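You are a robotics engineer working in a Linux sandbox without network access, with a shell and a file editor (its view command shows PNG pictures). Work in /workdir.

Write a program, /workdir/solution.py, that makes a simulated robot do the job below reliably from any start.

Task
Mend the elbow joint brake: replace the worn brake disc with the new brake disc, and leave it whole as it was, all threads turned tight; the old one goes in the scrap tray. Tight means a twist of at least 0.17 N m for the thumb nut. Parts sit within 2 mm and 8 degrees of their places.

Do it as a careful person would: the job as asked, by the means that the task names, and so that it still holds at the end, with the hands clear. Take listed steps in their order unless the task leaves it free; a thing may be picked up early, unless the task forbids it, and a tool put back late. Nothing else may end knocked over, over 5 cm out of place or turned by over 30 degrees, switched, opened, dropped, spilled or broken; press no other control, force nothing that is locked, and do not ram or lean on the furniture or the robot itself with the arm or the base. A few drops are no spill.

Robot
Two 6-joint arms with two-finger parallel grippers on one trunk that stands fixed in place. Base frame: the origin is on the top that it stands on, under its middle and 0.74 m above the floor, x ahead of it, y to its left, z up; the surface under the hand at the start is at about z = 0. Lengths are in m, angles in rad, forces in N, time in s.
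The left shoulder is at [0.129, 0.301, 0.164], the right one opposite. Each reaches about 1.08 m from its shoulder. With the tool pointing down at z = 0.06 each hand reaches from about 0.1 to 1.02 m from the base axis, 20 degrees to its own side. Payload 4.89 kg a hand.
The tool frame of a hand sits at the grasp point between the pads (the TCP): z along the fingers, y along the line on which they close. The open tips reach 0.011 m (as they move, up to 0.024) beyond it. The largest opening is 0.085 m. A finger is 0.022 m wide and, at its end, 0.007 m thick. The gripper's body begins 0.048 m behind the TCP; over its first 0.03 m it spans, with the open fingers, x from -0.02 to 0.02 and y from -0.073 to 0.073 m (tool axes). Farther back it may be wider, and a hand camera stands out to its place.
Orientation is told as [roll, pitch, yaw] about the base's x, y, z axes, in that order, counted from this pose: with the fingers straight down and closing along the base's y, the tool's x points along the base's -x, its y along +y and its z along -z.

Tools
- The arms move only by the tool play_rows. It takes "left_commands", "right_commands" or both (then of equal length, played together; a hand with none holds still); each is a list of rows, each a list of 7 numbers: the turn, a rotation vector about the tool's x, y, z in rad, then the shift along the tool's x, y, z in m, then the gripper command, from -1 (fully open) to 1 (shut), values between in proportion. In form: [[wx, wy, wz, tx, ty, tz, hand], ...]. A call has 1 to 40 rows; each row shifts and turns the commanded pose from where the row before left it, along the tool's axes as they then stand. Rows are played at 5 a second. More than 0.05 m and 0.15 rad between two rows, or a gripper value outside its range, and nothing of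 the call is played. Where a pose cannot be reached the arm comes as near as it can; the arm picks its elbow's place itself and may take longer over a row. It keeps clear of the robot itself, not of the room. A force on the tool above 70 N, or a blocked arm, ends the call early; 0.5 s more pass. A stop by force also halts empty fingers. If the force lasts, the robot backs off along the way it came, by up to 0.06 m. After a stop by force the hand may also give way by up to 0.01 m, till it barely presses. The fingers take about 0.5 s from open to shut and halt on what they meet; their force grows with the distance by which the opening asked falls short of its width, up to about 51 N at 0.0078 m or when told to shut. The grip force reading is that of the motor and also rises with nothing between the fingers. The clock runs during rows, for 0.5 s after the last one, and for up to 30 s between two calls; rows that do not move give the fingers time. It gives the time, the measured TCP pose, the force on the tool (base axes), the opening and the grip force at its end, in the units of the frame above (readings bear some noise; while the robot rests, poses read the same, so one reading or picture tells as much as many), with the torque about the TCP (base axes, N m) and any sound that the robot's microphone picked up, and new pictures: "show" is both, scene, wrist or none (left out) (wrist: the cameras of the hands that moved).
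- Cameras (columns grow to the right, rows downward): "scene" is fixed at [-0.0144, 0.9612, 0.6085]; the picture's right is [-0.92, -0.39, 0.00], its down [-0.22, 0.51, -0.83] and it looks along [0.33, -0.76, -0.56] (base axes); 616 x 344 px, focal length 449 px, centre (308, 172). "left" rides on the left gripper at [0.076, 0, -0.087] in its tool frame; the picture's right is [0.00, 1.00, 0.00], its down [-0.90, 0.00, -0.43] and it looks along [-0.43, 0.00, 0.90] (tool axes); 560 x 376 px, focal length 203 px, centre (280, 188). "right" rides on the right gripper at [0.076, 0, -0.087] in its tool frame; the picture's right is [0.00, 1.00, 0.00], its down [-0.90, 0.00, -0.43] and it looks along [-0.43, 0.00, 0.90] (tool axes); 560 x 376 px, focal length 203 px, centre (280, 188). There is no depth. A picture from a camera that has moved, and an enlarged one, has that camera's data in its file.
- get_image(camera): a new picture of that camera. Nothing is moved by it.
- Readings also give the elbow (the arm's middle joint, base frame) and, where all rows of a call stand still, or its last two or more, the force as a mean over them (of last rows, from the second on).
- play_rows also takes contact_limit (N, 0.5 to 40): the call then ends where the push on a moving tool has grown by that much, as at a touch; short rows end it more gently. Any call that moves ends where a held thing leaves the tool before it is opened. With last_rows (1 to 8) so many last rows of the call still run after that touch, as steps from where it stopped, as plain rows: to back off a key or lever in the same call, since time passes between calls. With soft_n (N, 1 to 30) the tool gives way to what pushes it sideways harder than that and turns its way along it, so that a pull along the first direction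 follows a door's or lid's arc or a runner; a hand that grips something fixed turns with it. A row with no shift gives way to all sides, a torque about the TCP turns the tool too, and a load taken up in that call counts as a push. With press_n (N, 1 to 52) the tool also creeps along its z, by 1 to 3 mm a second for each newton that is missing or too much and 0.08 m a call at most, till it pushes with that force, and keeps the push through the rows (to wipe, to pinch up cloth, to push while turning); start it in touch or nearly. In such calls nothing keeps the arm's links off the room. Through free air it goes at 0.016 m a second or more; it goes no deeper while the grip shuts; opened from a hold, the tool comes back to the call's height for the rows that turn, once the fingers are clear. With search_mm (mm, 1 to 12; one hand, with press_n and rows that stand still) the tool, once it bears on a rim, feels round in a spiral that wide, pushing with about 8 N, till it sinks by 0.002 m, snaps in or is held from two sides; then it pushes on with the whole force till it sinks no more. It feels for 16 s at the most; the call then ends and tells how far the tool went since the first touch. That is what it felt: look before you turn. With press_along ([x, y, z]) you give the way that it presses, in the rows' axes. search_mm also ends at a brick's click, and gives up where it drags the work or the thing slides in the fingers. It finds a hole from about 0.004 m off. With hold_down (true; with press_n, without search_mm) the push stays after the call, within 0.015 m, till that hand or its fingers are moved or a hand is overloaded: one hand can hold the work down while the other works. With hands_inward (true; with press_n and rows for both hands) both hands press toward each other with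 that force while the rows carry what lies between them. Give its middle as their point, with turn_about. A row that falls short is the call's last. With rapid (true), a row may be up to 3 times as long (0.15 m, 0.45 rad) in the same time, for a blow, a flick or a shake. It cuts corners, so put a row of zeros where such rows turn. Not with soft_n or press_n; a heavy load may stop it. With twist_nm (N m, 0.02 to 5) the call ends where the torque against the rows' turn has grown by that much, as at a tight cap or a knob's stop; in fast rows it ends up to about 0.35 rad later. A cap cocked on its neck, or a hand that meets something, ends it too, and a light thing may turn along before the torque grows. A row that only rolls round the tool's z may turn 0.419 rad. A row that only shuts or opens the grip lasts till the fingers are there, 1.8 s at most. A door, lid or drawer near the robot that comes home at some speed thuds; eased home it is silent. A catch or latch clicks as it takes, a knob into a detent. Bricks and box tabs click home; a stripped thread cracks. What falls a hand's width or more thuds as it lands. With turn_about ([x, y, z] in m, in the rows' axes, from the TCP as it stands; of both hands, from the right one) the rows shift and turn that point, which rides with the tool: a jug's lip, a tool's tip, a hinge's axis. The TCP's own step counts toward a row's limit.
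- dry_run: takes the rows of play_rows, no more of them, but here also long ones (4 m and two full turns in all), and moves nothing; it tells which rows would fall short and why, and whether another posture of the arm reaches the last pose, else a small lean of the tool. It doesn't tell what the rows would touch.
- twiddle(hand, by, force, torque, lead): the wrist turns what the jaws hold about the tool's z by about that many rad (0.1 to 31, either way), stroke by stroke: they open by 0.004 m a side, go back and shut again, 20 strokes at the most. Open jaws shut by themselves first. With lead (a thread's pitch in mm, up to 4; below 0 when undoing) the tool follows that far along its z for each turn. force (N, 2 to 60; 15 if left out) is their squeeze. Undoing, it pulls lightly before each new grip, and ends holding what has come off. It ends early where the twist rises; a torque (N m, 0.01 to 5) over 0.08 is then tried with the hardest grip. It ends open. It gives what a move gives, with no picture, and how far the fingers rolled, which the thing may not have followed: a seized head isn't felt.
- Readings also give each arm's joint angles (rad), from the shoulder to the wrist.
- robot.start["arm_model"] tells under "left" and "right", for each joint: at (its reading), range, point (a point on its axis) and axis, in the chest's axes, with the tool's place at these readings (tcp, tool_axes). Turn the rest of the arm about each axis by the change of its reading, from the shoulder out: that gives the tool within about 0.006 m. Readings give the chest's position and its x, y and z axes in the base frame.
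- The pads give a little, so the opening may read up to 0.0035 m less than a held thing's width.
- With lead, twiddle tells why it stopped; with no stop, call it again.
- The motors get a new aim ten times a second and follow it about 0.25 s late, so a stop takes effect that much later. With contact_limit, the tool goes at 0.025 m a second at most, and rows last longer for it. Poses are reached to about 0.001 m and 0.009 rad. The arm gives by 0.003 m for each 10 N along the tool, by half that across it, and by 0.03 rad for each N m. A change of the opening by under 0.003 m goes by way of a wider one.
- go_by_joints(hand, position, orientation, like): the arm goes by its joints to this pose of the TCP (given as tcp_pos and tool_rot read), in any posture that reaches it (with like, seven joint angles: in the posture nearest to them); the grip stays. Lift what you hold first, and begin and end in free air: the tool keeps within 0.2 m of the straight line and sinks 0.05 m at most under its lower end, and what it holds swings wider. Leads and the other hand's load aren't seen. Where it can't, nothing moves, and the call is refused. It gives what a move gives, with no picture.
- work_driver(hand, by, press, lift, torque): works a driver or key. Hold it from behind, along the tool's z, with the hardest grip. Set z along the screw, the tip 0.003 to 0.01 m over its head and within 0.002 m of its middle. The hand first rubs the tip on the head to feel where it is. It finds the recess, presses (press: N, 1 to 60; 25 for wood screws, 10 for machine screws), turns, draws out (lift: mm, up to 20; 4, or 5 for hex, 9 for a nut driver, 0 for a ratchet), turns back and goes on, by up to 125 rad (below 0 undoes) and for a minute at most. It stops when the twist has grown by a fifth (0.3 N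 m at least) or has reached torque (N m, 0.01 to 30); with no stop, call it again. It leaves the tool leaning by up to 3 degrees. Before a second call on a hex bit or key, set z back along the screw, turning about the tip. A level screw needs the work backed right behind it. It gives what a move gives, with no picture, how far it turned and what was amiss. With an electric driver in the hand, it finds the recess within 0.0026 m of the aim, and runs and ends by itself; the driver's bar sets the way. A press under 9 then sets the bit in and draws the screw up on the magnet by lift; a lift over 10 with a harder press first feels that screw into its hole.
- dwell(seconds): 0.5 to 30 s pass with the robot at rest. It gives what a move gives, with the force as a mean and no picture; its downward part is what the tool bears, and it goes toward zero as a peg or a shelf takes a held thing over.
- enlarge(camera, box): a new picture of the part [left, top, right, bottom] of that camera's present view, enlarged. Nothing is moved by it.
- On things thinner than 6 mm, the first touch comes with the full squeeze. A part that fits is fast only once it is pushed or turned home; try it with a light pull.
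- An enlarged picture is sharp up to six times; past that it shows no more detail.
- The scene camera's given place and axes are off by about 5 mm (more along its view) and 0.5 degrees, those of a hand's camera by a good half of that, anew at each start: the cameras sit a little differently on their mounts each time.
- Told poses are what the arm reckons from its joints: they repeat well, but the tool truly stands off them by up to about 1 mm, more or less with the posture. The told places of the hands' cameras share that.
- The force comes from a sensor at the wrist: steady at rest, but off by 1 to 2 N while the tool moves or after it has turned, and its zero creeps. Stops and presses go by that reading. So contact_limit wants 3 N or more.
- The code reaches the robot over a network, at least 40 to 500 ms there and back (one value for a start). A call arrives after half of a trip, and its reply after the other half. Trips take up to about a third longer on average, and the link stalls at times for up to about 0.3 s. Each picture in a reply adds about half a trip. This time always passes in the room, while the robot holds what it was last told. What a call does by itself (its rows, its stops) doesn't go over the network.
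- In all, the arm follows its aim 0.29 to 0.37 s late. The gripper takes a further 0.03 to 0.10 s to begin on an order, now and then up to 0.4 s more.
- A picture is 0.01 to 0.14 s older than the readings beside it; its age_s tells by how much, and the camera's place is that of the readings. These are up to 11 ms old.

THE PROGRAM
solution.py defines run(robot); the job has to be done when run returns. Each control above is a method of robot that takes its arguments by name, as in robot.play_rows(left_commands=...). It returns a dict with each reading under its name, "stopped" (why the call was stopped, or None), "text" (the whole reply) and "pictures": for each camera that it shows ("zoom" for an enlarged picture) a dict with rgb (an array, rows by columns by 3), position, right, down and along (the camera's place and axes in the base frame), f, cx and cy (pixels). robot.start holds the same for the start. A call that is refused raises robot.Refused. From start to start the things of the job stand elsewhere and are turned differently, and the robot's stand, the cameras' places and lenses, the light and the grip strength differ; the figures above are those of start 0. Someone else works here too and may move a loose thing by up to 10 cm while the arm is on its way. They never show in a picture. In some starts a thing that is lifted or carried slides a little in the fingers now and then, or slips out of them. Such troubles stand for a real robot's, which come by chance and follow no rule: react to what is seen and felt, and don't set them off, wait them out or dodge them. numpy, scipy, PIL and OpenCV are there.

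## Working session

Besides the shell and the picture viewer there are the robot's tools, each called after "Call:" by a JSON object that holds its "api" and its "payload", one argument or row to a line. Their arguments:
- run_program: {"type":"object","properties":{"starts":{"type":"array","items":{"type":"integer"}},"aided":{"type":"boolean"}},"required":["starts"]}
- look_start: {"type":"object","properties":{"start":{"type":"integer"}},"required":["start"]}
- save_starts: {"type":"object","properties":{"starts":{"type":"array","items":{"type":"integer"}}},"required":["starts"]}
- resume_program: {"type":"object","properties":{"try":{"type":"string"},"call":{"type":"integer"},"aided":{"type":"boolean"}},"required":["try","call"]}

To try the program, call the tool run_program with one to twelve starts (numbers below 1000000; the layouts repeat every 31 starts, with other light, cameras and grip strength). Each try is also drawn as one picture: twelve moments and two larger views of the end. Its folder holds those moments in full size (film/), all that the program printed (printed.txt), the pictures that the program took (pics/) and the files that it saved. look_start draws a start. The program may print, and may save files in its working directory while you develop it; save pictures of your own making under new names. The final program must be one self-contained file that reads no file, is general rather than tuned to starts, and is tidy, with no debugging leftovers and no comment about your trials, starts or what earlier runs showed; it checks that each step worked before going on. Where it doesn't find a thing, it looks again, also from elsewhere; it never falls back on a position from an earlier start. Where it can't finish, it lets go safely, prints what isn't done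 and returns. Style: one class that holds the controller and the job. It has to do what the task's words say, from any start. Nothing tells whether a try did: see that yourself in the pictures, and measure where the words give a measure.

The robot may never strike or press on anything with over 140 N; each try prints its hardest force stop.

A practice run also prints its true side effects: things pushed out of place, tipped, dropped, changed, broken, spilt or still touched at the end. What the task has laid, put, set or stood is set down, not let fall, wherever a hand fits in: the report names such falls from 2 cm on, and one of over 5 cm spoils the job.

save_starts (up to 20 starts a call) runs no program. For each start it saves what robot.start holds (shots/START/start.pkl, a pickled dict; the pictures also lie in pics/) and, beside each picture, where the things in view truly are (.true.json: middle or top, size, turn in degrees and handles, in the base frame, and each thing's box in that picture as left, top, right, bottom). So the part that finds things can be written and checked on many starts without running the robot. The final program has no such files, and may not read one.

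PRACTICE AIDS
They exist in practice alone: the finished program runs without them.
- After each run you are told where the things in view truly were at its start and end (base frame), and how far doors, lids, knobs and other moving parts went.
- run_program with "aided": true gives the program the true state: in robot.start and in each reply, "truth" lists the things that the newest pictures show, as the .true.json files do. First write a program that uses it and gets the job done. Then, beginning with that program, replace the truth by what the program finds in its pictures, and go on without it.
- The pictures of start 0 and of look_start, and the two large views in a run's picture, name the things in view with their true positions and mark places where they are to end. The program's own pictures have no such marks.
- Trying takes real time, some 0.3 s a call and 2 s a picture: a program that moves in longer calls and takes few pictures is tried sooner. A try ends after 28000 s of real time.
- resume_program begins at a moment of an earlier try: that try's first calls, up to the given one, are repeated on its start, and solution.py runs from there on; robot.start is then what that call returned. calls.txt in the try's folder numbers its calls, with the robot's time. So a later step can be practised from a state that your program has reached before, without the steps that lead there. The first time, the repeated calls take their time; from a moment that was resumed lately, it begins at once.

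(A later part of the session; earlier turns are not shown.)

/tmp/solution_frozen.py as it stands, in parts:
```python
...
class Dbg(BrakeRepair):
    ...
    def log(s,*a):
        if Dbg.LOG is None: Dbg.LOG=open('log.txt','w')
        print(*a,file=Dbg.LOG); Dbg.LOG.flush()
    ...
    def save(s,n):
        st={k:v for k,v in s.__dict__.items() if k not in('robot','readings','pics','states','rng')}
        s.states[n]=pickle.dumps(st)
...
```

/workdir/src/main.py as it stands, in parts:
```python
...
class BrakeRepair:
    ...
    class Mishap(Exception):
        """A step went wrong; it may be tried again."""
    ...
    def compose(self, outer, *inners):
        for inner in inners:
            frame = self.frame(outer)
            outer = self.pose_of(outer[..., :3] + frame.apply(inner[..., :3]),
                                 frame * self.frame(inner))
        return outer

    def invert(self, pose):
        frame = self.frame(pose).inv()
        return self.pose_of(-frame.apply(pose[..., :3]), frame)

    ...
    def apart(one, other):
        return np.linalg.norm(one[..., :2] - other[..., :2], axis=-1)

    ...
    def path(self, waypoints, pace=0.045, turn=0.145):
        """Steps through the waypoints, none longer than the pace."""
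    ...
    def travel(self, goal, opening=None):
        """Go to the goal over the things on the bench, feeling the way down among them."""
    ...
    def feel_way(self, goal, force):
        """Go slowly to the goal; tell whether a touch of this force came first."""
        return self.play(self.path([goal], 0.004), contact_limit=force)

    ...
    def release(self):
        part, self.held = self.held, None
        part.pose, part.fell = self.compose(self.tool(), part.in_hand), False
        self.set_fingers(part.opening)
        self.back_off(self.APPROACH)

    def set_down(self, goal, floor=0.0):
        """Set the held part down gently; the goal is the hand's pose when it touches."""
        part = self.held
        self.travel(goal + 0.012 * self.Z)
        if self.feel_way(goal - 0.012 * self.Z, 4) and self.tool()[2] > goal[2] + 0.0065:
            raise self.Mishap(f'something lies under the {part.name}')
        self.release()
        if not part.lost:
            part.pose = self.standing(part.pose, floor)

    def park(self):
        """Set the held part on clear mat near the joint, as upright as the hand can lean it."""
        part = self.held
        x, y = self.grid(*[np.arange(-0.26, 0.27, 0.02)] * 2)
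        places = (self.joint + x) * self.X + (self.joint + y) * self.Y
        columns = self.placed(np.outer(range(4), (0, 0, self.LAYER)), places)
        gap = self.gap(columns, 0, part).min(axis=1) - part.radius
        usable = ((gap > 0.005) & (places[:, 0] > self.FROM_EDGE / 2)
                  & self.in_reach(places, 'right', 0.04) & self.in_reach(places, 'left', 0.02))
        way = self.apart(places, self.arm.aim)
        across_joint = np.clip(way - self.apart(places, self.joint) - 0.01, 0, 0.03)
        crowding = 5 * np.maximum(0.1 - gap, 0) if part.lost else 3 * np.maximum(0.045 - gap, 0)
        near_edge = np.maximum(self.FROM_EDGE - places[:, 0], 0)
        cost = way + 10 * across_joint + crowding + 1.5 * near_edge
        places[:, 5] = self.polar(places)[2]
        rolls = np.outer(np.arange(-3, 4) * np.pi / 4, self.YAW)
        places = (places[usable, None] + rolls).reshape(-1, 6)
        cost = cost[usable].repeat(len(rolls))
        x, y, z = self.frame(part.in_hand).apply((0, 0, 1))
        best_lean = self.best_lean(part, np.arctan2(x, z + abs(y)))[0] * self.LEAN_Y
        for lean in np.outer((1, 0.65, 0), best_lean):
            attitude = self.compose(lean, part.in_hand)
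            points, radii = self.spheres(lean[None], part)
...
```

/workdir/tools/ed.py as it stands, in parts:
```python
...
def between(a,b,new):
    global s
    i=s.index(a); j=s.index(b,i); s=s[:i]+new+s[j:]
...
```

Call:
{"api": "run_program", "payload": {
  "starts": [35,36,40,43,45,46,47,50,62,63,70,72],
  "aided": false
}}

```text
start 35: the program ran to its end; ended at 899 s after 500 calls; force stops 0; side effects: none; picture: runs/028_start35/film.png
truly, at the start (base frame, m): new brake disc middle [0.132, 0.106, 0.008], turned 127.0 degrees; joint cover middle [0.323, 0.225, 0.083], turned -90.0 degrees; scrap top [0.333, 0.458, 0.004], turned -72.0 degrees; leaflet middle [0.587, 0.431, 0.133], turned -82.0 degrees; scrap tray middle [0.333, 0.458, 0.011], turned -72.0 degrees; legend plate middle [0.358, -0.06, 0.018], turned -90.0 degrees; red contact block middle [0.263, -0.07, 0.022], turned -90.0 degrees; green contact block middle [0.263, -0.115, 0.022], turned -90.0 degrees; cable gland middle [0.356, -0.152, 0.01], turned -75.0 degrees; red contact block middle [0.263, -0.16, 0.022], turned -90.0 degrees
truly, at the end (base frame, m): joint cover middle [0.323, 0.225, 0.083], turned -93.0 degrees; worn brake disc middle [0.331, 0.455, 0.012], turned -117.0 degrees; scrap top [0.332, 0.458, 0.004], turned -72.0 degrees; legend plate middle [0.358, -0.06, 0.018], turned -90.0 degrees; cable gland middle [0.356, -0.152, 0.01], turned -75.0 degrees; red contact block middle [0.263, -0.07, 0.022], turned -90.0 degrees; green contact block middle [0.263, -0.115, 0.022], turned -90.0 degrees; red contact block middle [0.263, -0.16, 0.022], turned -90.0 degrees; leaflet middle [0.622, -0.315, 0.133], turned -90.0 degrees

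start 36: the program ran to its end; ended at 917 s after 502 calls; force stops 0; side effects: none; picture: runs/028_start36/film.png
truly, at the start (base frame, m): new brake disc middle [0.105, 0.146, 0.008], turned 75.0 degrees; joint cover middle [0.273, 0.175, 0.083], turned -90.0 degrees; scrap top [0.231, 0.427, 0.004], turned -106.0 degrees; legend plate middle [0.308, -0.11, 0.018], turned -90.0 degrees; leaflet middle [0.538, 0.364, 0.133], turned -83.0 degrees; scrap tray middle [0.231, 0.427, 0.011], turned -106.0 degrees; red contact block middle [0.213, -0.12, 0.022], turned -90.0 degrees; cable gland middle [0.306, -0.202, 0.01], turned -75.0 degrees
truly, at the end (base frame, m): joint cover middle [0.273, 0.175, 0.083], turned -90.0 degrees; worn brake disc middle [0.232, 0.426, 0.012], turned -110.0 degrees; scrap top [0.231, 0.427, 0.004], turned -106.0 degrees; legend plate middle [0.308, -0.11, 0.018], turned -90.0 degrees; cable gland middle [0.306, -0.202, 0.01], turned -75.0 degrees; red contact block middle [0.213, -0.12, 0.022], turned -90.0 degrees; green contact block middle [0.213, -0.165, 0.022], turned -90.0 degrees; leaflet middle [0.572, -0.365, 0.133], turned -90.0 degrees

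start 40: the program ran to its end; ended at 804 s after 511 calls; force stops 0; side effects: none; picture: runs/028_start40/film.png
truly, at the start (base frame, m): joint cover middle [0.273, 0.275, 0.083], turned -90.0 degrees; scrap top [0.263, 0.467, 0.004], turned -108.0 degrees; leaflet middle [0.504, 0.361, 0.133], turned -106.0 degrees; leaflet middle [0.572, -0.265, 0.133], turned -90.0 degrees; legend plate middle [0.308, -0.01, 0.018], turned -90.0 degrees; scrap tray middle [0.263, 0.467, 0.011], turned -108.0 degrees; cable gland middle [0.306, -0.102, 0.01], turned -75.0 degrees
truly, at the end (base frame, m): joint cover middle [0.273, 0.275, 0.083], turned -90.0 degrees; worn brake disc middle [0.263, 0.466, 0.012], turned -111.0 degrees; scrap top [0.263, 0.467, 0.004], turned -108.0 degrees; legend plate middle [0.308, -0.01, 0.018], turned -90.0 degrees; cable gland middle [0.306, -0.102, 0.01], turned -75.0 degrees; leaflet middle [0.572, -0.265, 0.133], turned -90.0 degrees; green contact block middle [0.213, -0.065, 0.022], turned -90.0 degrees; red contact block middle [0.213, -0.11, 0.022], turned -90.0 degrees; red contact block middle [0.213, -0.02, 0.022], turned -90.0 degrees

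start 43: the program ran to its end; ended at 842 s after 579 calls; force stops 0; side effects: none; picture: runs/028_start43/film.png
truly, at the start (base frame, m): new brake disc middle [0.169, 0.058, 0.008], turned 151.0 degrees; joint cover middle [0.323, 0.225, 0.083], turned -90.0 degrees; scrap top [0.232, 0.421, 0.004], turned -127.0 degrees; leaflet middle [0.596, 0.37, 0.133], turned -101.0 degrees; legend plate middle [0.358, -0.06, 0.018], turned -90.0 degrees; red contact block middle [0.263, -0.07, 0.022], turned -90.0 degrees; green contact block middle [0.263, -0.115, 0.022], turned -90.0 degrees; cable gland middle [0.356, -0.152, 0.01], turned -75.0 degrees; red contact block middle [0.263, -0.16, 0.022], turned -90.0 degrees; scrap tray middle [0.232, 0.421, 0.011], turned -127.0 degrees
truly, at the end (base frame, m): joint cover middle [0.323, 0.225, 0.083], turned -90.0 degrees; worn brake disc middle [0.233, 0.419, 0.012], turned -111.0 degrees; scrap top [0.232, 0.421, 0.004], turned -127.0 degrees; legend plate middle [0.358, -0.06, 0.018], turned -90.0 degrees; cable gland middle [0.356, -0.152, 0.01], turned -75.0 degrees; red contact block middle [0.263, -0.07, 0.022], turned -90.0 degrees; green contact block middle [0.263, -0.115, 0.022], turned -90.0 degrees; red contact block middle [0.263, -0.16, 0.022], turned -90.0 degrees; leaflet middle [0.622, -0.315, 0.133], turned -90.0 degrees
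fasten: the first thumb nut is not where it was expected

start 45: the program ran to its end; ended at 744 s after 516 calls; force stops 0; side effects: none; picture: runs/028_start45/film.png
truly, at the start (base frame, m): new brake disc middle [0.203, 0.298, 0.008], turned 36.0 degrees; joint cover middle [0.323, 0.225, 0.083], turned -90.0 degrees; scrap top [0.314, 0.482, 0.004], turned -106.0 degrees; legend plate middle [0.358, -0.06, 0.018], turned -90.0 degrees; leaflet middle [0.559, 0.393, 0.133], turned -83.0 degrees; scrap tray middle [0.314, 0.482, 0.011], turned -106.0 degrees; cable gland middle [0.356, -0.152, 0.01], turned -75.0 degrees; red contact block middle [0.263, -0.07, 0.022], turned -90.0 degrees; green contact block middle [0.263, -0.115, 0.022], turned -90.0 degrees; red contact block middle [0.263, -0.16, 0.022], turned -90.0 degrees; leaflet middle [0.622, -0.315, 0.133], turned -90.0 degrees
truly, at the end (base frame, m): new brake disc middle [0.323, 0.225, 0.058], turned 30.0 degrees; joint cover middle [0.323, 0.225, 0.083], turned -90.0 degrees; worn brake disc middle [0.312, 0.478, 0.012], turned -114.0 degrees; scrap top [0.314, 0.482, 0.004], turned -106.0 degrees; legend plate middle [0.358, -0.06, 0.018], turned -90.0 degrees; cable gland middle [0.356, -0.152, 0.01], turned -75.0 degrees; red contact block middle [0.263, -0.07, 0.022], turned -90.0 degrees; green contact block middle [0.263, -0.115, 0.022], turned -90.0 degrees; red contact block middle [0.263, -0.16, 0.022], turned -90.0 degrees; leaflet middle [0.622, -0.315, 0.133], turned -90.0 degrees

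start 46: the program ran to its end; ended at 925 s after 591 calls; force stops 0; side effects: none; picture: runs/028_start46/film.png
truly, at the start (base frame, m): new brake disc middle [0.231, 0.053, 0.008], turned 165.0 degrees; joint cover middle [0.323, 0.225, 0.083], turned -90.0 degrees; scrap top [0.345, 0.401, 0.004], turned -79.0 degrees; legend plate middle [0.358, -0.06, 0.018], turned -90.0 degrees; red contact block middle [0.263, -0.07, 0.022], turned -90.0 degrees; scrap tray middle [0.345, 0.401, 0.011], turned -79.0 degrees; green contact block middle [0.263, -0.115, 0.022], turned -90.0 degrees; cable gland middle [0.356, -0.152, 0.01], turned -75.0 degrees; leaflet middle [0.593, 0.344, 0.133], turned -79.0 degrees; red contact block middle [0.263, -0.16, 0.022], turned -90.0 degrees
truly, at the end (base frame, m): joint cover middle [0.323, 0.225, 0.083], turned -90.0 degrees; worn brake disc middle [0.345, 0.401, 0.012], turned -118.0 degrees; scrap top [0.345, 0.401, 0.004], turned -79.0 degrees; legend plate middle [0.358, -0.06, 0.018], turned -90.0 degrees; cable gland middle [0.356, -0.152, 0.01], turned -75.0 degrees; red contact block middle [0.263, -0.07, 0.022], turned -90.0 degrees; green contact block middle [0.263, -0.115, 0.022], turned -90.0 degrees; red contact block middle [0.263, -0.16, 0.022], turned -90.0 degrees; leaflet middle [0.622, -0.315, 0.133], turned -90.0 degrees
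mount: the magnet is not where it was expected

start 47: the program ran to its end; ended at 811 s after 502 calls; force stops 0; side effects: none; picture: runs/028_start47/film.png
truly, at the start (base frame, m): new brake disc middle [0.306, 0.085, 0.008], turned -109.0 degrees; joint cover middle [0.273, 0.275, 0.083], turned -90.0 degrees; scrap top [0.216, 0.448, 0.004], turned -66.0 degrees; leaflet middle [0.486, 0.422, 0.133], turned -89.0 degrees; legend plate middle [0.308, -0.01, 0.018], turned -90.0 degrees; scrap tray middle [0.216, 0.448, 0.011], turned -66.0 degrees; cable gland middle [0.306, -0.102, 0.01], turned -75.0 degrees; red contact block middle [0.213, -0.02, 0.022], turned -90.0 degrees; green contact block middle [0.213, -0.065, 0.022], turned -90.0 degrees; red contact block middle [0.213, -0.11, 0.022], turned -90.0 degrees
truly, at the end (base frame, m): joint cover middle [0.273, 0.275, 0.083], turned -90.0 degrees; worn brake disc middle [0.217, 0.449, 0.012], turned -19.0 degrees; scrap top [0.216, 0.448, 0.004], turned -66.0 degrees; legend plate middle [0.308, -0.01, 0.018], turned -90.0 degrees; cable gland middle [0.306, -0.102, 0.01], turned -75.0 degrees; leaflet middle [0.572, -0.265, 0.133], turned -90.0 degrees; green contact block middle [0.213, -0.065, 0.022], turned -90.0 degrees; red contact block middle [0.213, -0.11, 0.022], turned -90.0 degrees; red contact block middle [0.213, -0.02, 0.022], turned -90.0 degrees

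start 50: the program ran to its end; ended at 843 s after 540 calls; force stops 0; side effects: none; picture: runs/028_start50/film.png
truly, at the start (base frame, m): new brake disc middle [0.407, 0.092, 0.008], turned -51.0 degrees; joint cover middle [0.323, 0.225, 0.083], turned -90.0 degrees; scrap top [0.276, 0.424, 0.004], turned -111.0 degrees; scrap tray middle [0.276, 0.424, 0.011], turned -111.0 degrees; leaflet middle [0.628, 0.319, 0.133], turned -89.0 degrees; legend plate middle [0.358, -0.06, 0.018], turned -90.0 degrees; red contact block middle [0.263, -0.07, 0.022], turned -90.0 degrees; green contact block middle [0.263, -0.115, 0.022], turned -90.0 degrees; cable gland middle [0.356, -0.152, 0.01], turned -75.0 degrees; red contact block middle [0.263, -0.16, 0.022], turned -90.0 degrees
truly, at the end (base frame, m): new brake disc middle [0.323, 0.225, 0.058], turned -30.0 degrees; joint cover middle [0.323, 0.225, 0.083], turned -92.0 degrees; worn brake disc middle [0.277, 0.422, 0.012], turned -113.0 degrees; scrap top [0.276, 0.424, 0.004], turned -111.0 degrees; legend plate middle [0.358, -0.06, 0.018], turned -90.0 degrees; cable gland middle [0.356, -0.152, 0.01], turned -75.0 degrees; red contact block middle [0.263, -0.07, 0.022], turned -90.0 degrees; green contact block middle [0.263, -0.115, 0.022], turned -90.0 degrees; red contact block middle [0.263, -0.16, 0.022], turned -90.0 degrees; leaflet middle [0.622, -0.315, 0.133], turned -90.0 degrees
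remove: the first thumb nut slipped out of the fingers

start 62: the program ran to its end; ended at 1107 s after 714 calls; force stops 0; side effects: none; picture: runs/028_start62/film.png
truly, at the start (base frame, m): new brake disc middle [0.227, 0.371, 0.008], turned 138.0 degrees; joint cover middle [0.273, 0.275, 0.083], turned -90.0 degrees; scrap top [0.292, 0.519, 0.004], turned -69.0 degrees; leaflet middle [0.499, 0.394, 0.133], turned -97.0 degrees; leaflet middle [0.572, -0.265, 0.133], turned -90.0 degrees; scrap tray middle [0.292, 0.519, 0.011], turned -69.0 degrees; legend plate middle [0.308, -0.01, 0.018], turned -90.0 degrees; cable gland middle [0.306, -0.102, 0.01], turned -75.0 degrees
truly, at the end (base frame, m): new brake disc middle [0.273, 0.275, 0.058], turned 90.0 degrees; joint cover middle [0.273, 0.275, 0.083], turned -83.0 degrees; worn brake disc middle [0.293, 0.516, 0.012], turned 54.0 degrees; scrap top [0.293, 0.519, 0.004], turned -69.0 degrees; legend plate middle [0.308, -0.01, 0.018], turned -90.0 degrees; cable gland middle [0.306, -0.102, 0.01], turned -75.0 degrees; leaflet middle [0.572, -0.265, 0.133], turned -90.0 degrees; green contact block middle [0.213, -0.065, 0.022], turned -90.0 degrees; red contact block middle [0.213, -0.11, 0.022], turned -90.0 degrees; red contact block middle [0.213, -0.02, 0.022], turned -90.0 degrees
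remove: something lies under the magnet
remove: something lies under the magnet
remove: something lies under the magnet
remove: something lies under the magnet
mount: the new disc slipped out of the fingers
mount: the cover slipped out of the fingers
mount: the cover slipped out of the fingers

start 63: the program ran to its end; ended at 1126 s after 627 calls; force stops 0; side effects: none; picture: runs/028_start63/film.png
truly, at the start (base frame, m): new brake disc middle [0.187, 0.177, 0.008], turned -172.0 degrees; joint cover middle [0.323, 0.225, 0.083], turned -90.0 degrees; scrap top [0.3, 0.395, 0.004], turned -79.0 degrees; legend plate middle [0.358, -0.06, 0.018], turned -90.0 degrees; leaflet middle [0.521, 0.381, 0.133], turned -94.0 degrees; cable gland middle [0.356, -0.152, 0.01], turned -75.0 degrees; scrap tray middle [0.3, 0.395, 0.011], turned -79.0 degrees; leaflet middle [0.622, -0.315, 0.133], turned -90.0 degrees
truly, at the end (base frame, m): new brake disc middle [0.323, 0.225, 0.058], turned -150.0 degrees; joint cover middle [0.323, 0.225, 0.083], turned -90.0 degrees; worn brake disc middle [0.301, 0.394, 0.012], turned -115.0 degrees; scrap top [0.3, 0.395, 0.004], turned -79.0 degrees; legend plate middle [0.358, -0.06, 0.018], turned -90.0 degrees; cable gland middle [0.356, -0.152, 0.01], turned -75.0 degrees; red contact block middle [0.263, -0.07, 0.022], turned -90.0 degrees; green contact block middle [0.263, -0.115, 0.022], turned -90.0 degrees; red contact block middle [0.263, -0.16, 0.022], turned -90.0 degrees; leaflet middle [0.622, -0.315, 0.133], turned -90.0 degrees
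remove: the first thumb nut slipped out of the fingers

start 70: the program ran to its end; ended at 955 s after 617 calls; force stops 0; side effects: none; picture: runs/028_start70/film.png
truly, at the start (base frame, m): new brake disc middle [0.067, 0.22, 0.008], turned -53.0 degrees; joint cover middle [0.273, 0.275, 0.083], turned -90.0 degrees; scrap top [0.272, 0.562, 0.004], turned -63.0 degrees; legend plate middle [0.308, -0.01, 0.018], turned -90.0 degrees; cable gland middle [0.306, -0.102, 0.01], turned -75.0 degrees; red contact block middle [0.213, -0.02, 0.022], turned -90.0 degrees; green contact block middle [0.213, -0.065, 0.022], turned -90.0 degrees; red contact block middle [0.213, -0.11, 0.022], turned -90.0 degrees; scrap tray middle [0.272, 0.562, 0.011], turned -63.0 degrees; leaflet middle [0.572, -0.265, 0.133], turned -90.0 degrees; leaflet middle [0.477, 0.412, 0.133], turned -85.0 degrees
truly, at the end (base frame, m): joint cover middle [0.273, 0.275, 0.083], turned -90.0 degrees; worn brake disc middle [0.272, 0.564, 0.012], turned 65.0 degrees; scrap top [0.272, 0.562, 0.004], turned -63.0 degrees; legend plate middle [0.308, -0.01, 0.018], turned -90.0 degrees; cable gland middle [0.306, -0.102, 0.01], turned -75.0 degrees; leaflet middle [0.572, -0.265, 0.133], turned -90.0 degrees; green contact block middle [0.213, -0.065, 0.022], turned -90.0 degrees; red contact block middle [0.213, -0.11, 0.022], turned -90.0 degrees; red contact block middle [0.213, -0.02, 0.022], turned -90.0 degrees
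mount: the new disc does not go on
fasten: the first thumb nut is not where it was expected

start 72: the program ran to its end; ended at 881 s after 566 calls; force stops 0; side effects: none; picture: runs/028_start72/film.png
truly, at the start (base frame, m): new brake disc middle [0.198, 0.085, 0.008], turned 111.0 degrees; joint cover middle [0.323, 0.225, 0.083], turned -90.0 degrees; scrap top [0.317, 0.488, 0.004], turned -127.0 degrees; leaflet middle [0.585, 0.407, 0.133], turned -104.0 degrees; scrap tray middle [0.317, 0.488, 0.011], turned -127.0 degrees; legend plate middle [0.358, -0.06, 0.018], turned -90.0 degrees; red contact block middle [0.263, -0.07, 0.022], turned -90.0 degrees; green contact block middle [0.263, -0.115, 0.022], turned -90.0 degrees; cable gland middle [0.356, -0.152, 0.01], turned -75.0 degrees; red contact block middle [0.263, -0.16, 0.022], turned -90.0 degrees
truly, at the end (base frame, m): joint cover middle [0.323, 0.225, 0.083], turned -90.0 degrees; worn brake disc middle [0.316, 0.486, 0.012], turned -113.0 degrees; scrap top [0.317, 0.488, 0.004], turned -127.0 degrees; legend plate middle [0.358, -0.06, 0.018], turned -90.0 degrees; cable gland middle [0.356, -0.152, 0.01], turned -75.0 degrees; red contact block middle [0.263, -0.07, 0.022], turned -90.0 degrees; green contact block middle [0.263, -0.115, 0.022], turned -90.0 degrees; red contact block middle [0.263, -0.16, 0.022], turned -90.0 degrees; leaflet middle [0.622, -0.315, 0.133], turned -90.0 degrees
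mount: the new disc is not where it was expected
```

```bash
cd /workdir; for r in runs/028_start*; do echo "== $r: $(grep TWIST $r/log.txt | awk '{printf "%s ",$2}')"; done; for s in 43 46 70 72; do echo "== $s"; grep -B7 -A6 "MISHAP" runs/028_start$s/log.txt | grep -E "FIT|MISHAP|ANY|INHAND|put_on|mount" | cut -c1-200; done
```

```text
== runs/028_start35: 0.03 0.03 0.02 0.01 0.02 0.29 0.27 0.28 0.29 0.01 0.01 0.02 0.01 0.01 0.27 0.32 0.30 0.28 
== runs/028_start36: 0.02 0.02 0.02 0.02 0.02 0.30 0.32 0.33 0.33 0.03 0.02 0.02 0.02 0.03 0.28 0.33 0.32 0.32 
== runs/028_start40: 0.04 0.05 0.02 -0.01 0.02 0.26 0.21 0.22 0.22 0.00 0.02 0.02 0.03 0.03 0.18 0.23 0.19 0.21 
== runs/028_start43: 0.03 0.02 0.01 0.02 0.03 0.25 0.25 0.25 0.28 0.02 0.02 0.02 0.03 0.02 0.27 0.33 0.31 0.27 
== runs/028_start45: 0.02 0.02 0.01 0.02 0.01 0.22 0.26 0.26 0.28 0.03 0.03 0.01 0.02 0.01 0.25 0.27 0.22 0.24 
== runs/028_start46: 0.02 0.03 0.02 0.01 0.03 0.28 0.32 0.31 0.29 0.02 0.03 0.03 0.03 0.01 0.28 0.29 0.31 0.33 
== runs/028_start47: 0.05 0.02 0.02 0.01 0.02 0.22 0.24 0.24 0.21 0.02 0.04 0.01 0.05 0.04 0.26 0.32 0.30 0.32 
== runs/028_start50: 0.02 0.01 0.02 0.03 0.03 0.07 0.28 0.27 0.28 0.28 0.03 0.02 0.02 0.01 0.01 0.25 0.34 0.32 0.35 
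== runs/028_start62: 0.00 0.00 0.01 0.01 0.03 0.27 0.26 0.24 0.25 0.01 0.03 0.03 0.02 0.01 0.19 0.29 0.30 0.29 
== runs/028_start63: 0.03 0.01 0.03 0.04 0.02 0.17 0.30 0.30 0.29 0.02 0.02 0.03 0.02 0.02 0.27 0.27 0.26 0.26 
== runs/028_start70: 0.02 0.02 0.03 0.01 0.02 0.26 0.26 0.21 0.25 0.02 0.04 0.03 0.02 0.02 0.25 0.20 0.19 0.22 
== runs/028_start72: 0.02 0.02 0.02 0.02 0.01 0.27 0.34 0.34 0.33 0.02 0.04 0.02 0.02 0.02 0.24 0.23 0.26 0.25 
== 43
   FIT 334 find_standing first thumb nut [284.4, 325.8, 0.0] [0.0, 0.0, -53.7] d=[0.5, 0.3, 0.0] share 0.65 
   FIT 340 inspect first thumb nut [281.4, 330.3, 0.0] [0.0, 0.0, -53.7] d=[-3.0, 4.5, 0.0] share 0.06 
MISHAP call 340 the first thumb nut is not where it was expected
   FIT 354 find_standing worn disc [234.4, 420.0, 4.0] [0.0, 0.0, 71.4] d=[-0.4, -0.4, 0.0] share 0.48 
   FIT 355 find_standing worn disc [221.9, 564.4, 4.0] [0.0, 0.0, 61.9] d=[3.1, 4.0, 0.0] share 0.19 
== 46
   FIT 324 find_standing magnet [383.5, 104.3, 0.0] [0.0, 0.0, 91.0] d=[-0.2, -0.3, 0.0] share 0.76 
   FIT 330 inspect magnet [386.6, 103.6, 0.0] [0.0, 0.0, 104.4] d=[3.1, -0.8, 0.0] share 0.27 
MISHAP call 330 the magnet is not where it was expected
   FIT 343 find_standing first thumb nut [443.8, 204.8, 0.0] [0.0, 0.0, -159.5] d=[-0.1, -0.1, 0.0] share 0.56 
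   FIT 350 find_standing second thumb nut [303.8, 104.4, 0.0] [0.0, 0.0, -107.0] d=[0.0, -0.5, 0.0] share 0.65 
== 70
 278 t462 r put_on/travel n9  p=274.1,275.6,138.3 r=0.009,0.002,1.574 F=0,0,-1 Tz=-0.02 w=28.0
   FIT 279 see_in_hand new disc [274.1, 273.6, 105.5] [-0.0, 0.3, -30.7] d=[0.1, -1.5, 1.4] share 0.57 
   INHAND new disc was [-0.76, 0.0, -34.24] [0.2, 0.4, -119.9] seen [-1.84, 0.0, -32.63] [0.2, 0.5, -120.9]
 280 t464 r put_on/settle n1  p=273.4,276.8,134.8 r=0.018,-0.002,1.585 F=0,-0,-1 Tz=-0.02 w=28.0
 281 t468 r mount/put_on n15 conta=10 p=274.0,276.2,84.2 r=0.018,-0.004,1.585 F=-0,0,0 Tz=0.0 w=28.0 stopped in row 15 
 282 t469 r _run_code/mount n3 conta=10 p=273.9,276.2,84.2 r=0.016,-0.004,1.585 F=-0,0,1 Tz=0.0 w=28.0 stopped in row 3 
MISHAP call 283 the new disc does not go on
   FIT 381 find_standing first thumb nut [274.1, 156.4, 0.0] [0.0, 0.0, 72.5] d=[0.3, 0.1, 0.0] share 0.64 
   FIT 387 inspect first thumb nut [275.1, 160.5, 0.0] [0.0, 0.0, 72.5] d=[1.0, 4.0, 0.0] share 0.08 
MISHAP call 387 the first thumb nut is not where it was expected
   FIT 401 find_standing cover [133.3, 155.5, 0.0] [0.0, 0.0, 69.3] d=[4.1, -0.1, 0.0] share 0.81 
== 72
   FIT 260 find_standing new disc [198.4, 85.9, 0.0] [0.0, 0.0, -9.2] d=[0.2, 0.4, 0.0] share 0.59 
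   FIT 266 inspect new disc [199.4, 85.5, 0.0] [0.0, 0.0, -46.1] d=[1.0, -0.4, 0.0] share 0.17 
MISHAP call 266 the new disc is not where it was expected
   FIT 280 find_standing cover [162.2, 206.6, 0.0] [0.0, 0.0, 68.8] d=[2.2, 1.5, 0.0] share 0.78 
```

```bash
cd /workdir && awk '/STEP remove \[.magnet/,/STEP scrap/' runs/028_start62/log.txt | cut -c1-190 | head -50
```

```text
STEP remove ['magnet'] call 183
 186 t334 r grasp/travel n2  p=333.9,134.0,133.8 r=0.002,-0.003,1.680 F=0,0,-1 Tz=0.02 w=38.0
 187 t335 r grasp/travel n4  p=273.7,274.9,133.9 r=-0.005,0.005,1.571 F=0,-0,-0 Tz=0.0 w=38.0
 188 t336 r travel/set_fingers n1  p=273.8,274.6,133.9 r=-0.004,0.005,1.571 F=0,-0,-0 Tz=0.01 w=78.0
 189 t338 r grasp/travel n4 conta=8 p=274.2,274.6,120.2 r=-0.004,0.005,1.571 F=0,0,-0 Tz=0.0 w=78.0
 190 t339 r go_down/settle n1  p=273.9,274.9,115.1 r=-0.004,0.005,1.571 F=-0,0,0 Tz=-0.01 w=78.0
 191 t341 r grasp/go_down n8 conta=6 p=274.1,274.9,85.3 r=-0.004,0.005,1.571 F=-0,0,-0 Tz=0.01 w=78.0
 192 t343 r close_on/set_fingers n1  p=273.9,274.7,85.2 r=-0.003,0.007,1.571 F=-1,-1,0 Tz=-0.02 w=57.6
 193 t346 r lift/lift n12 conta=30 p=273.7,274.6,131.8 r=-0.003,0.007,1.571 F=-0,0,-4 Tz=-0.01 w=57.6
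 196 t350 r set_down/travel n13  p=133.7,14.8,132.3 r=-0.007,-0.002,2.669 F=1,0,-4 Tz=0.03 w=57.6
 197 t355 r set_down/travel n24 conta=8 p=133.8,14.9,39.1 r=-0.007,-0.002,2.669 F=-0,-1,-3 Tz=0.03 w=57.6
 198 t356 r park/set_down n7 conta=4 p=134.2,15.0,33.9 r=-0.007,-0.002,2.669 F=0,0,-3 Tz=-0.02 w=57.6 stopped in row 4 
MISHAP call 198 something lies under the magnet
 203 t362 r lift/lift n25 conta=30 p=134.6,14.7,131.1 r=-0.007,-0.002,2.669 F=0,-0,-4 Tz=-0.02 w=57.6
 206 t365 r set_down/travel n6  p=133.9,14.2,131.1 r=0.004,0.004,-2.831 F=-0,0,-4 Tz=-0.01 w=57.6
 207 t370 r set_down/travel n24 conta=8 p=133.5,14.8,38.3 r=0.004,0.004,-2.831 F=0,0,-3 Tz=0.01 w=57.6
 208 t371 r park/set_down n7 conta=4 p=133.6,14.8,34.2 r=0.004,0.004,-2.831 F=-0,0,-3 Tz=0.0 w=57.6 stopped in row 3 
MISHAP call 208 something lies under the magnet
 213 t377 r lift/lift n25 conta=30 p=133.3,14.2,131.7 r=0.004,0.004,-2.831 F=0,-0,-4 Tz=-0.01 w=57.6
 216 t381 r set_down/travel n11  p=133.2,14.0,131.1 r=-0.001,-0.003,1.878 F=-0,0,-4 Tz=-0.04 w=57.6
 217 t386 r set_down/travel n24 conta=8 p=133.7,14.2,38.3 r=-0.001,-0.003,1.880 F=-0,-0,-3 Tz=0.01 w=57.6
 218 t387 r park/set_down n7 conta=4 p=133.7,14.4,33.9 r=-0.001,-0.003,1.880 F=1,0,-3 Tz=-0.04 w=57.6 stopped in row 3 
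MISHAP call 218 something lies under the magnet
 223 t393 r lift/lift n25 conta=30 p=133.6,14.3,131.6 r=-0.001,-0.003,1.880 F=-0,0,-5 Tz=-0.01 w=57.6
 226 t399 r set_down/travel n22  p=133.5,14.3,131.2 r=0.001,0.003,-1.255 F=-5,2,-2 Tz=-0.12 w=57.6
 227 t404 r set_down/travel n24 conta=8 p=133.5,14.4,37.5 r=0.001,0.003,-1.262 F=0,0,-3 Tz=0.02 w=57.6
 228 t406 r park/set_down n7 conta=4 p=133.4,14.5,33.8 r=0.002,0.001,-1.262 F=0,0,-3 Tz=0.0 w=57.6 stopped in row 3 
MISHAP call 228 something lies under the magnet
 233 t412 r lift/lift n25 conta=30 p=133.3,14.7,131.5 r=0.002,0.001,-1.262 F=0,-0,-4 Tz=-0.04 w=57.6
 236 t414 r set_down/travel n6  p=133.3,14.6,131.3 r=0.001,0.002,-0.476 F=1,-0,-5 Tz=0.0 w=57.6
 237 t419 r set_down/travel n24 conta=8 p=133.2,14.6,37.5 r=0.000,0.001,-0.470 F=0,-0,-3 Tz=0.01 w=57.6
 238 t420 r park/set_down n7 conta=4 p=133.2,14.8,33.6 r=0.000,0.001,-0.470 F=-0,0,-3 Tz=0.0 w=57.6 stopped in row 3 
 239 t422 r release/set_fingers n1  p=133.2,14.8,33.6 r=0.000,0.001,-0.470 F=0,-0,-0 Tz=-0.02 w=78.0
 240 t423 r release/back_off n3  p=133.2,14.1,68.7 r=0.000,0.001,-0.470 F=0,0,-1 Tz=-0.03 w=78.0
   LAID magnet tilt 0 hand 0 low 6.4 at [133.0, 15.0]
 245 t424 r find_lying/travel n2  p=133.4,14.7,134.2 r=0.002,-0.000,-0.470 F=0,0,-1 Tz=0.01 w=78.0
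 246 t427 r find_lying/travel n11  p=133.1,14.4,169.8 r=0.001,0.002,1.096 F=2,-1,-2 Tz=0.06 w=78.0
 247 t428 r travel/set_fingers n1  p=133.1,14.4,169.8 r=0.001,0.003,1.096 F=3,-1,-2 Tz=0.06 w=85.2
 250 t432 r find_lying/travel n11  p=133.1,14.5,170.3 r=-0.001,-0.002,-0.480 F=-0,-0,-0 Tz=-0.01 w=85.2
 253 t437 r find_lying/travel n22  p=133.0,14.6,169.9 r=-0.001,-0.002,2.670 F=4,-2,-2 Tz=0.12 w=85.2
 259 t441 r examine/travel n11  p=133.0,14.6,169.8 r=-0.003,-0.002,1.094 F=2,-1,-2 Tz=0.09 w=85.2
 262 t444 r examine/travel n11  p=133.1,14.7,170.2 r=-0.004,-0.003,-0.480 F=0,0,-1 Tz=0.02 w=85.2
 265 t450 r examine/travel n22  p=133.0,14.9,169.7 r=-0.002,0.000,2.672 F=4,-2,-2 Tz=0.1 w=85.2
   ANY 260 magnet from [134.0, 16.0, -1.0] mid [133.5, 15.1, 11.8] tilt 2 share 0.25 22.9s 
STEP scrap ['worn disc'] call 266
```

```bash
cd /workdir && python - <<'E'
import glob,re,numpy as np
R=[]
for f in sorted(glob.glob('runs/0[12]*/log.txt')):
    t=[float(m) for m in re.findall(r'TWIST (-?[\d.]+)',open(f).read())]
    k=0
    while k<len(t):
        if t[k]>.119 and k+3<len(t)+0 and min(t[k+1:k+4])>.1: R.append((np.mean(t[k+1:k+4]).round(3),t[k:k+4],f.split('/')[1])); k+=4
        else: k+=1
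R.sort(); print(len(R)); [print(r) for r in R[:14]]; print(np.percentile([r[0] for r in R],[5,25,50,75,95]))
E
grep -B1 -A1 "TWIST" runs/028_start40/log.txt | tail -14 | cut -c1-170
```

```text
88
(np.float64(0.19), [0.25, 0.21, 0.18, 0.18], '026_start0')
(np.float64(0.2), [0.25, 0.19, 0.21, 0.2], '020_start0')
(np.float64(0.203), [0.15, 0.21, 0.19, 0.21], '025_start12')
(np.float64(0.203), [0.21, 0.22, 0.19, 0.2], '026_start18')
(np.float64(0.203), [0.25, 0.2, 0.19, 0.22], '028_start70')
(np.float64(0.203), [0.25, 0.2, 0.21, 0.2], '026_start11')
(np.float64(0.207), [0.28, 0.22, 0.2, 0.2], '027_start2')
(np.float64(0.21), [0.18, 0.23, 0.19, 0.21], '028_start40')
(np.float64(0.21), [0.25, 0.19, 0.21, 0.23], '022_start15')
(np.float64(0.21), [0.3, 0.23, 0.21, 0.19], '025_start5')
(np.float64(0.213), [0.28, 0.21, 0.22, 0.21], '021_start13')
(np.float64(0.217), [0.18, 0.21, 0.22, 0.22], '025_start15')
(np.float64(0.217), [0.26, 0.21, 0.22, 0.22], '028_start40')
(np.float64(0.22), [0.27, 0.25, 0.19, 0.22], '026_start0')
[0.203   0.24225 0.277   0.30775 0.33195]
   TWIST 0.18 
 464 t752 r regrip/twist n9  p=273.6,238.2,108.0 r=-0.002,0.000,1.470 F=0,-2,0 Tz=0.04 w=31.6
--
 468 t756 r ease_grip/set_fingers n1  p=273.6,238.1,109.0 r=-0.003,0.000,0.669 F=-1,-4,0 Tz=0.03 w=31.6
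   TWIST 0.23 
 469 t758 r regrip/twist n2  p=273.7,238.1,108.9 r=-0.002,-0.002,1.466 F=0,-2,-1 Tz=0.03 w=31.6
--
 473 t762 r ease_grip/set_fingers n1  p=273.7,238.1,109.0 r=-0.001,0.002,0.662 F=-0,-4,0 Tz=0.04 w=31.6
   TWIST 0.19 
 474 t763 r regrip/twist n2  p=273.7,238.1,108.9 r=-0.002,0.000,1.468 F=0,-1,-0 Tz=0.02 w=31.6
--
 478 t768 r ease_grip/set_fingers n1  p=273.6,238.0,108.9 r=-0.001,0.002,0.661 F=-0,-3,0 Tz=0.06 w=31.6
   TWIST 0.21 
 479 t769 r fasten/set_fingers n1  p=273.6,238.1,108.8 r=-0.001,0.002,0.661 F=-0,-3,0 Tz=0.05 w=37.6
```

```bash
cd /workdir && python - <<'E'
import sys; sys.path.insert(0,'tools'); from ed import *
between("    def set_down(self, goal, floor=0.0):","        self.release()\n        if not part.lost:",'''    def set_down(self, goal, floor=0.0):
        """Set the held part down gently; the goal is the hand's pose when it touches.

        After an early touch the part is taken to have slid down, for another place to bear out.
        """
        part = self.held
        self.travel(goal + 0.018 * self.Z)
        self.feel_way(goal - 0.02 * self.Z, 4)
        tool = self.tool()
        early = (tool - goal) * self.Z
        if early[2] > 0.0065:
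            part.in_hand = self.compose(self.invert(tool), self.compose(tool, part.in_hand) - early)
            raise self.Mishap(f'the {part.name} touched down too soon')
''')
rep("""        cost = way + 10 * across_joint + crowding + 1.5 * near_edge
""","""        failures = sum(self.apart(places, failed) < 0.05 for failed in self.mishap_poses)
        cost = way + 10 * across_joint + crowding + 1.5 * near_edge + 0.1 * failures
""")
save()
E
grep -n "0.012" src/main.py
```

```text
129:                looks=[((tone, 0.017, 0.026, 0.007), ('not warm', 0, 0.012, 0.016),
157:            pinches=((0.012 * self.Z, 0.018, 0.0576, 0.078),
158:                     (0.022 * self.Y + 0.012 * self.Z + across, 0.012, 0.0238, 0.04)),
176:            looks=[(('red', 0, 0.05, 0.012), ('not warm', 0.08, 0.09, 0.012))],
415:        hanging = self.held.grip + 0.007 if self.held else self.finger_tip(0) + 0.012
497:            self.set_fingers(self.reading('grip_width') + 0.012)
579:        found = inside & (top >= np.maximum(before, after)) & (top > 0.012)
882:                below = poses[best] - 0.012 * self.Z
1056:        height = max(self.safe_height() * on_joint, self.arm.aim[2] + 0.012)
```

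```bash
cd /workdir && python - <<'E'
import sys; sys.path.insert(0,'tools'); from ed import *
rep("1.5 * near_edge + 0.1 * failures","1.5 * near_edge + 0.5 * failures")
rep("self.held.grip + 0.007 if self.held","self.held.grip + 0.011 if self.held")
save()
E
echo "INJECT={'cover':.25,'magnet':.35,'disc':.35,'nut':.35}; SEED=7; MAXDROPS=3" >> solution.py
```

```text
(no output)
```

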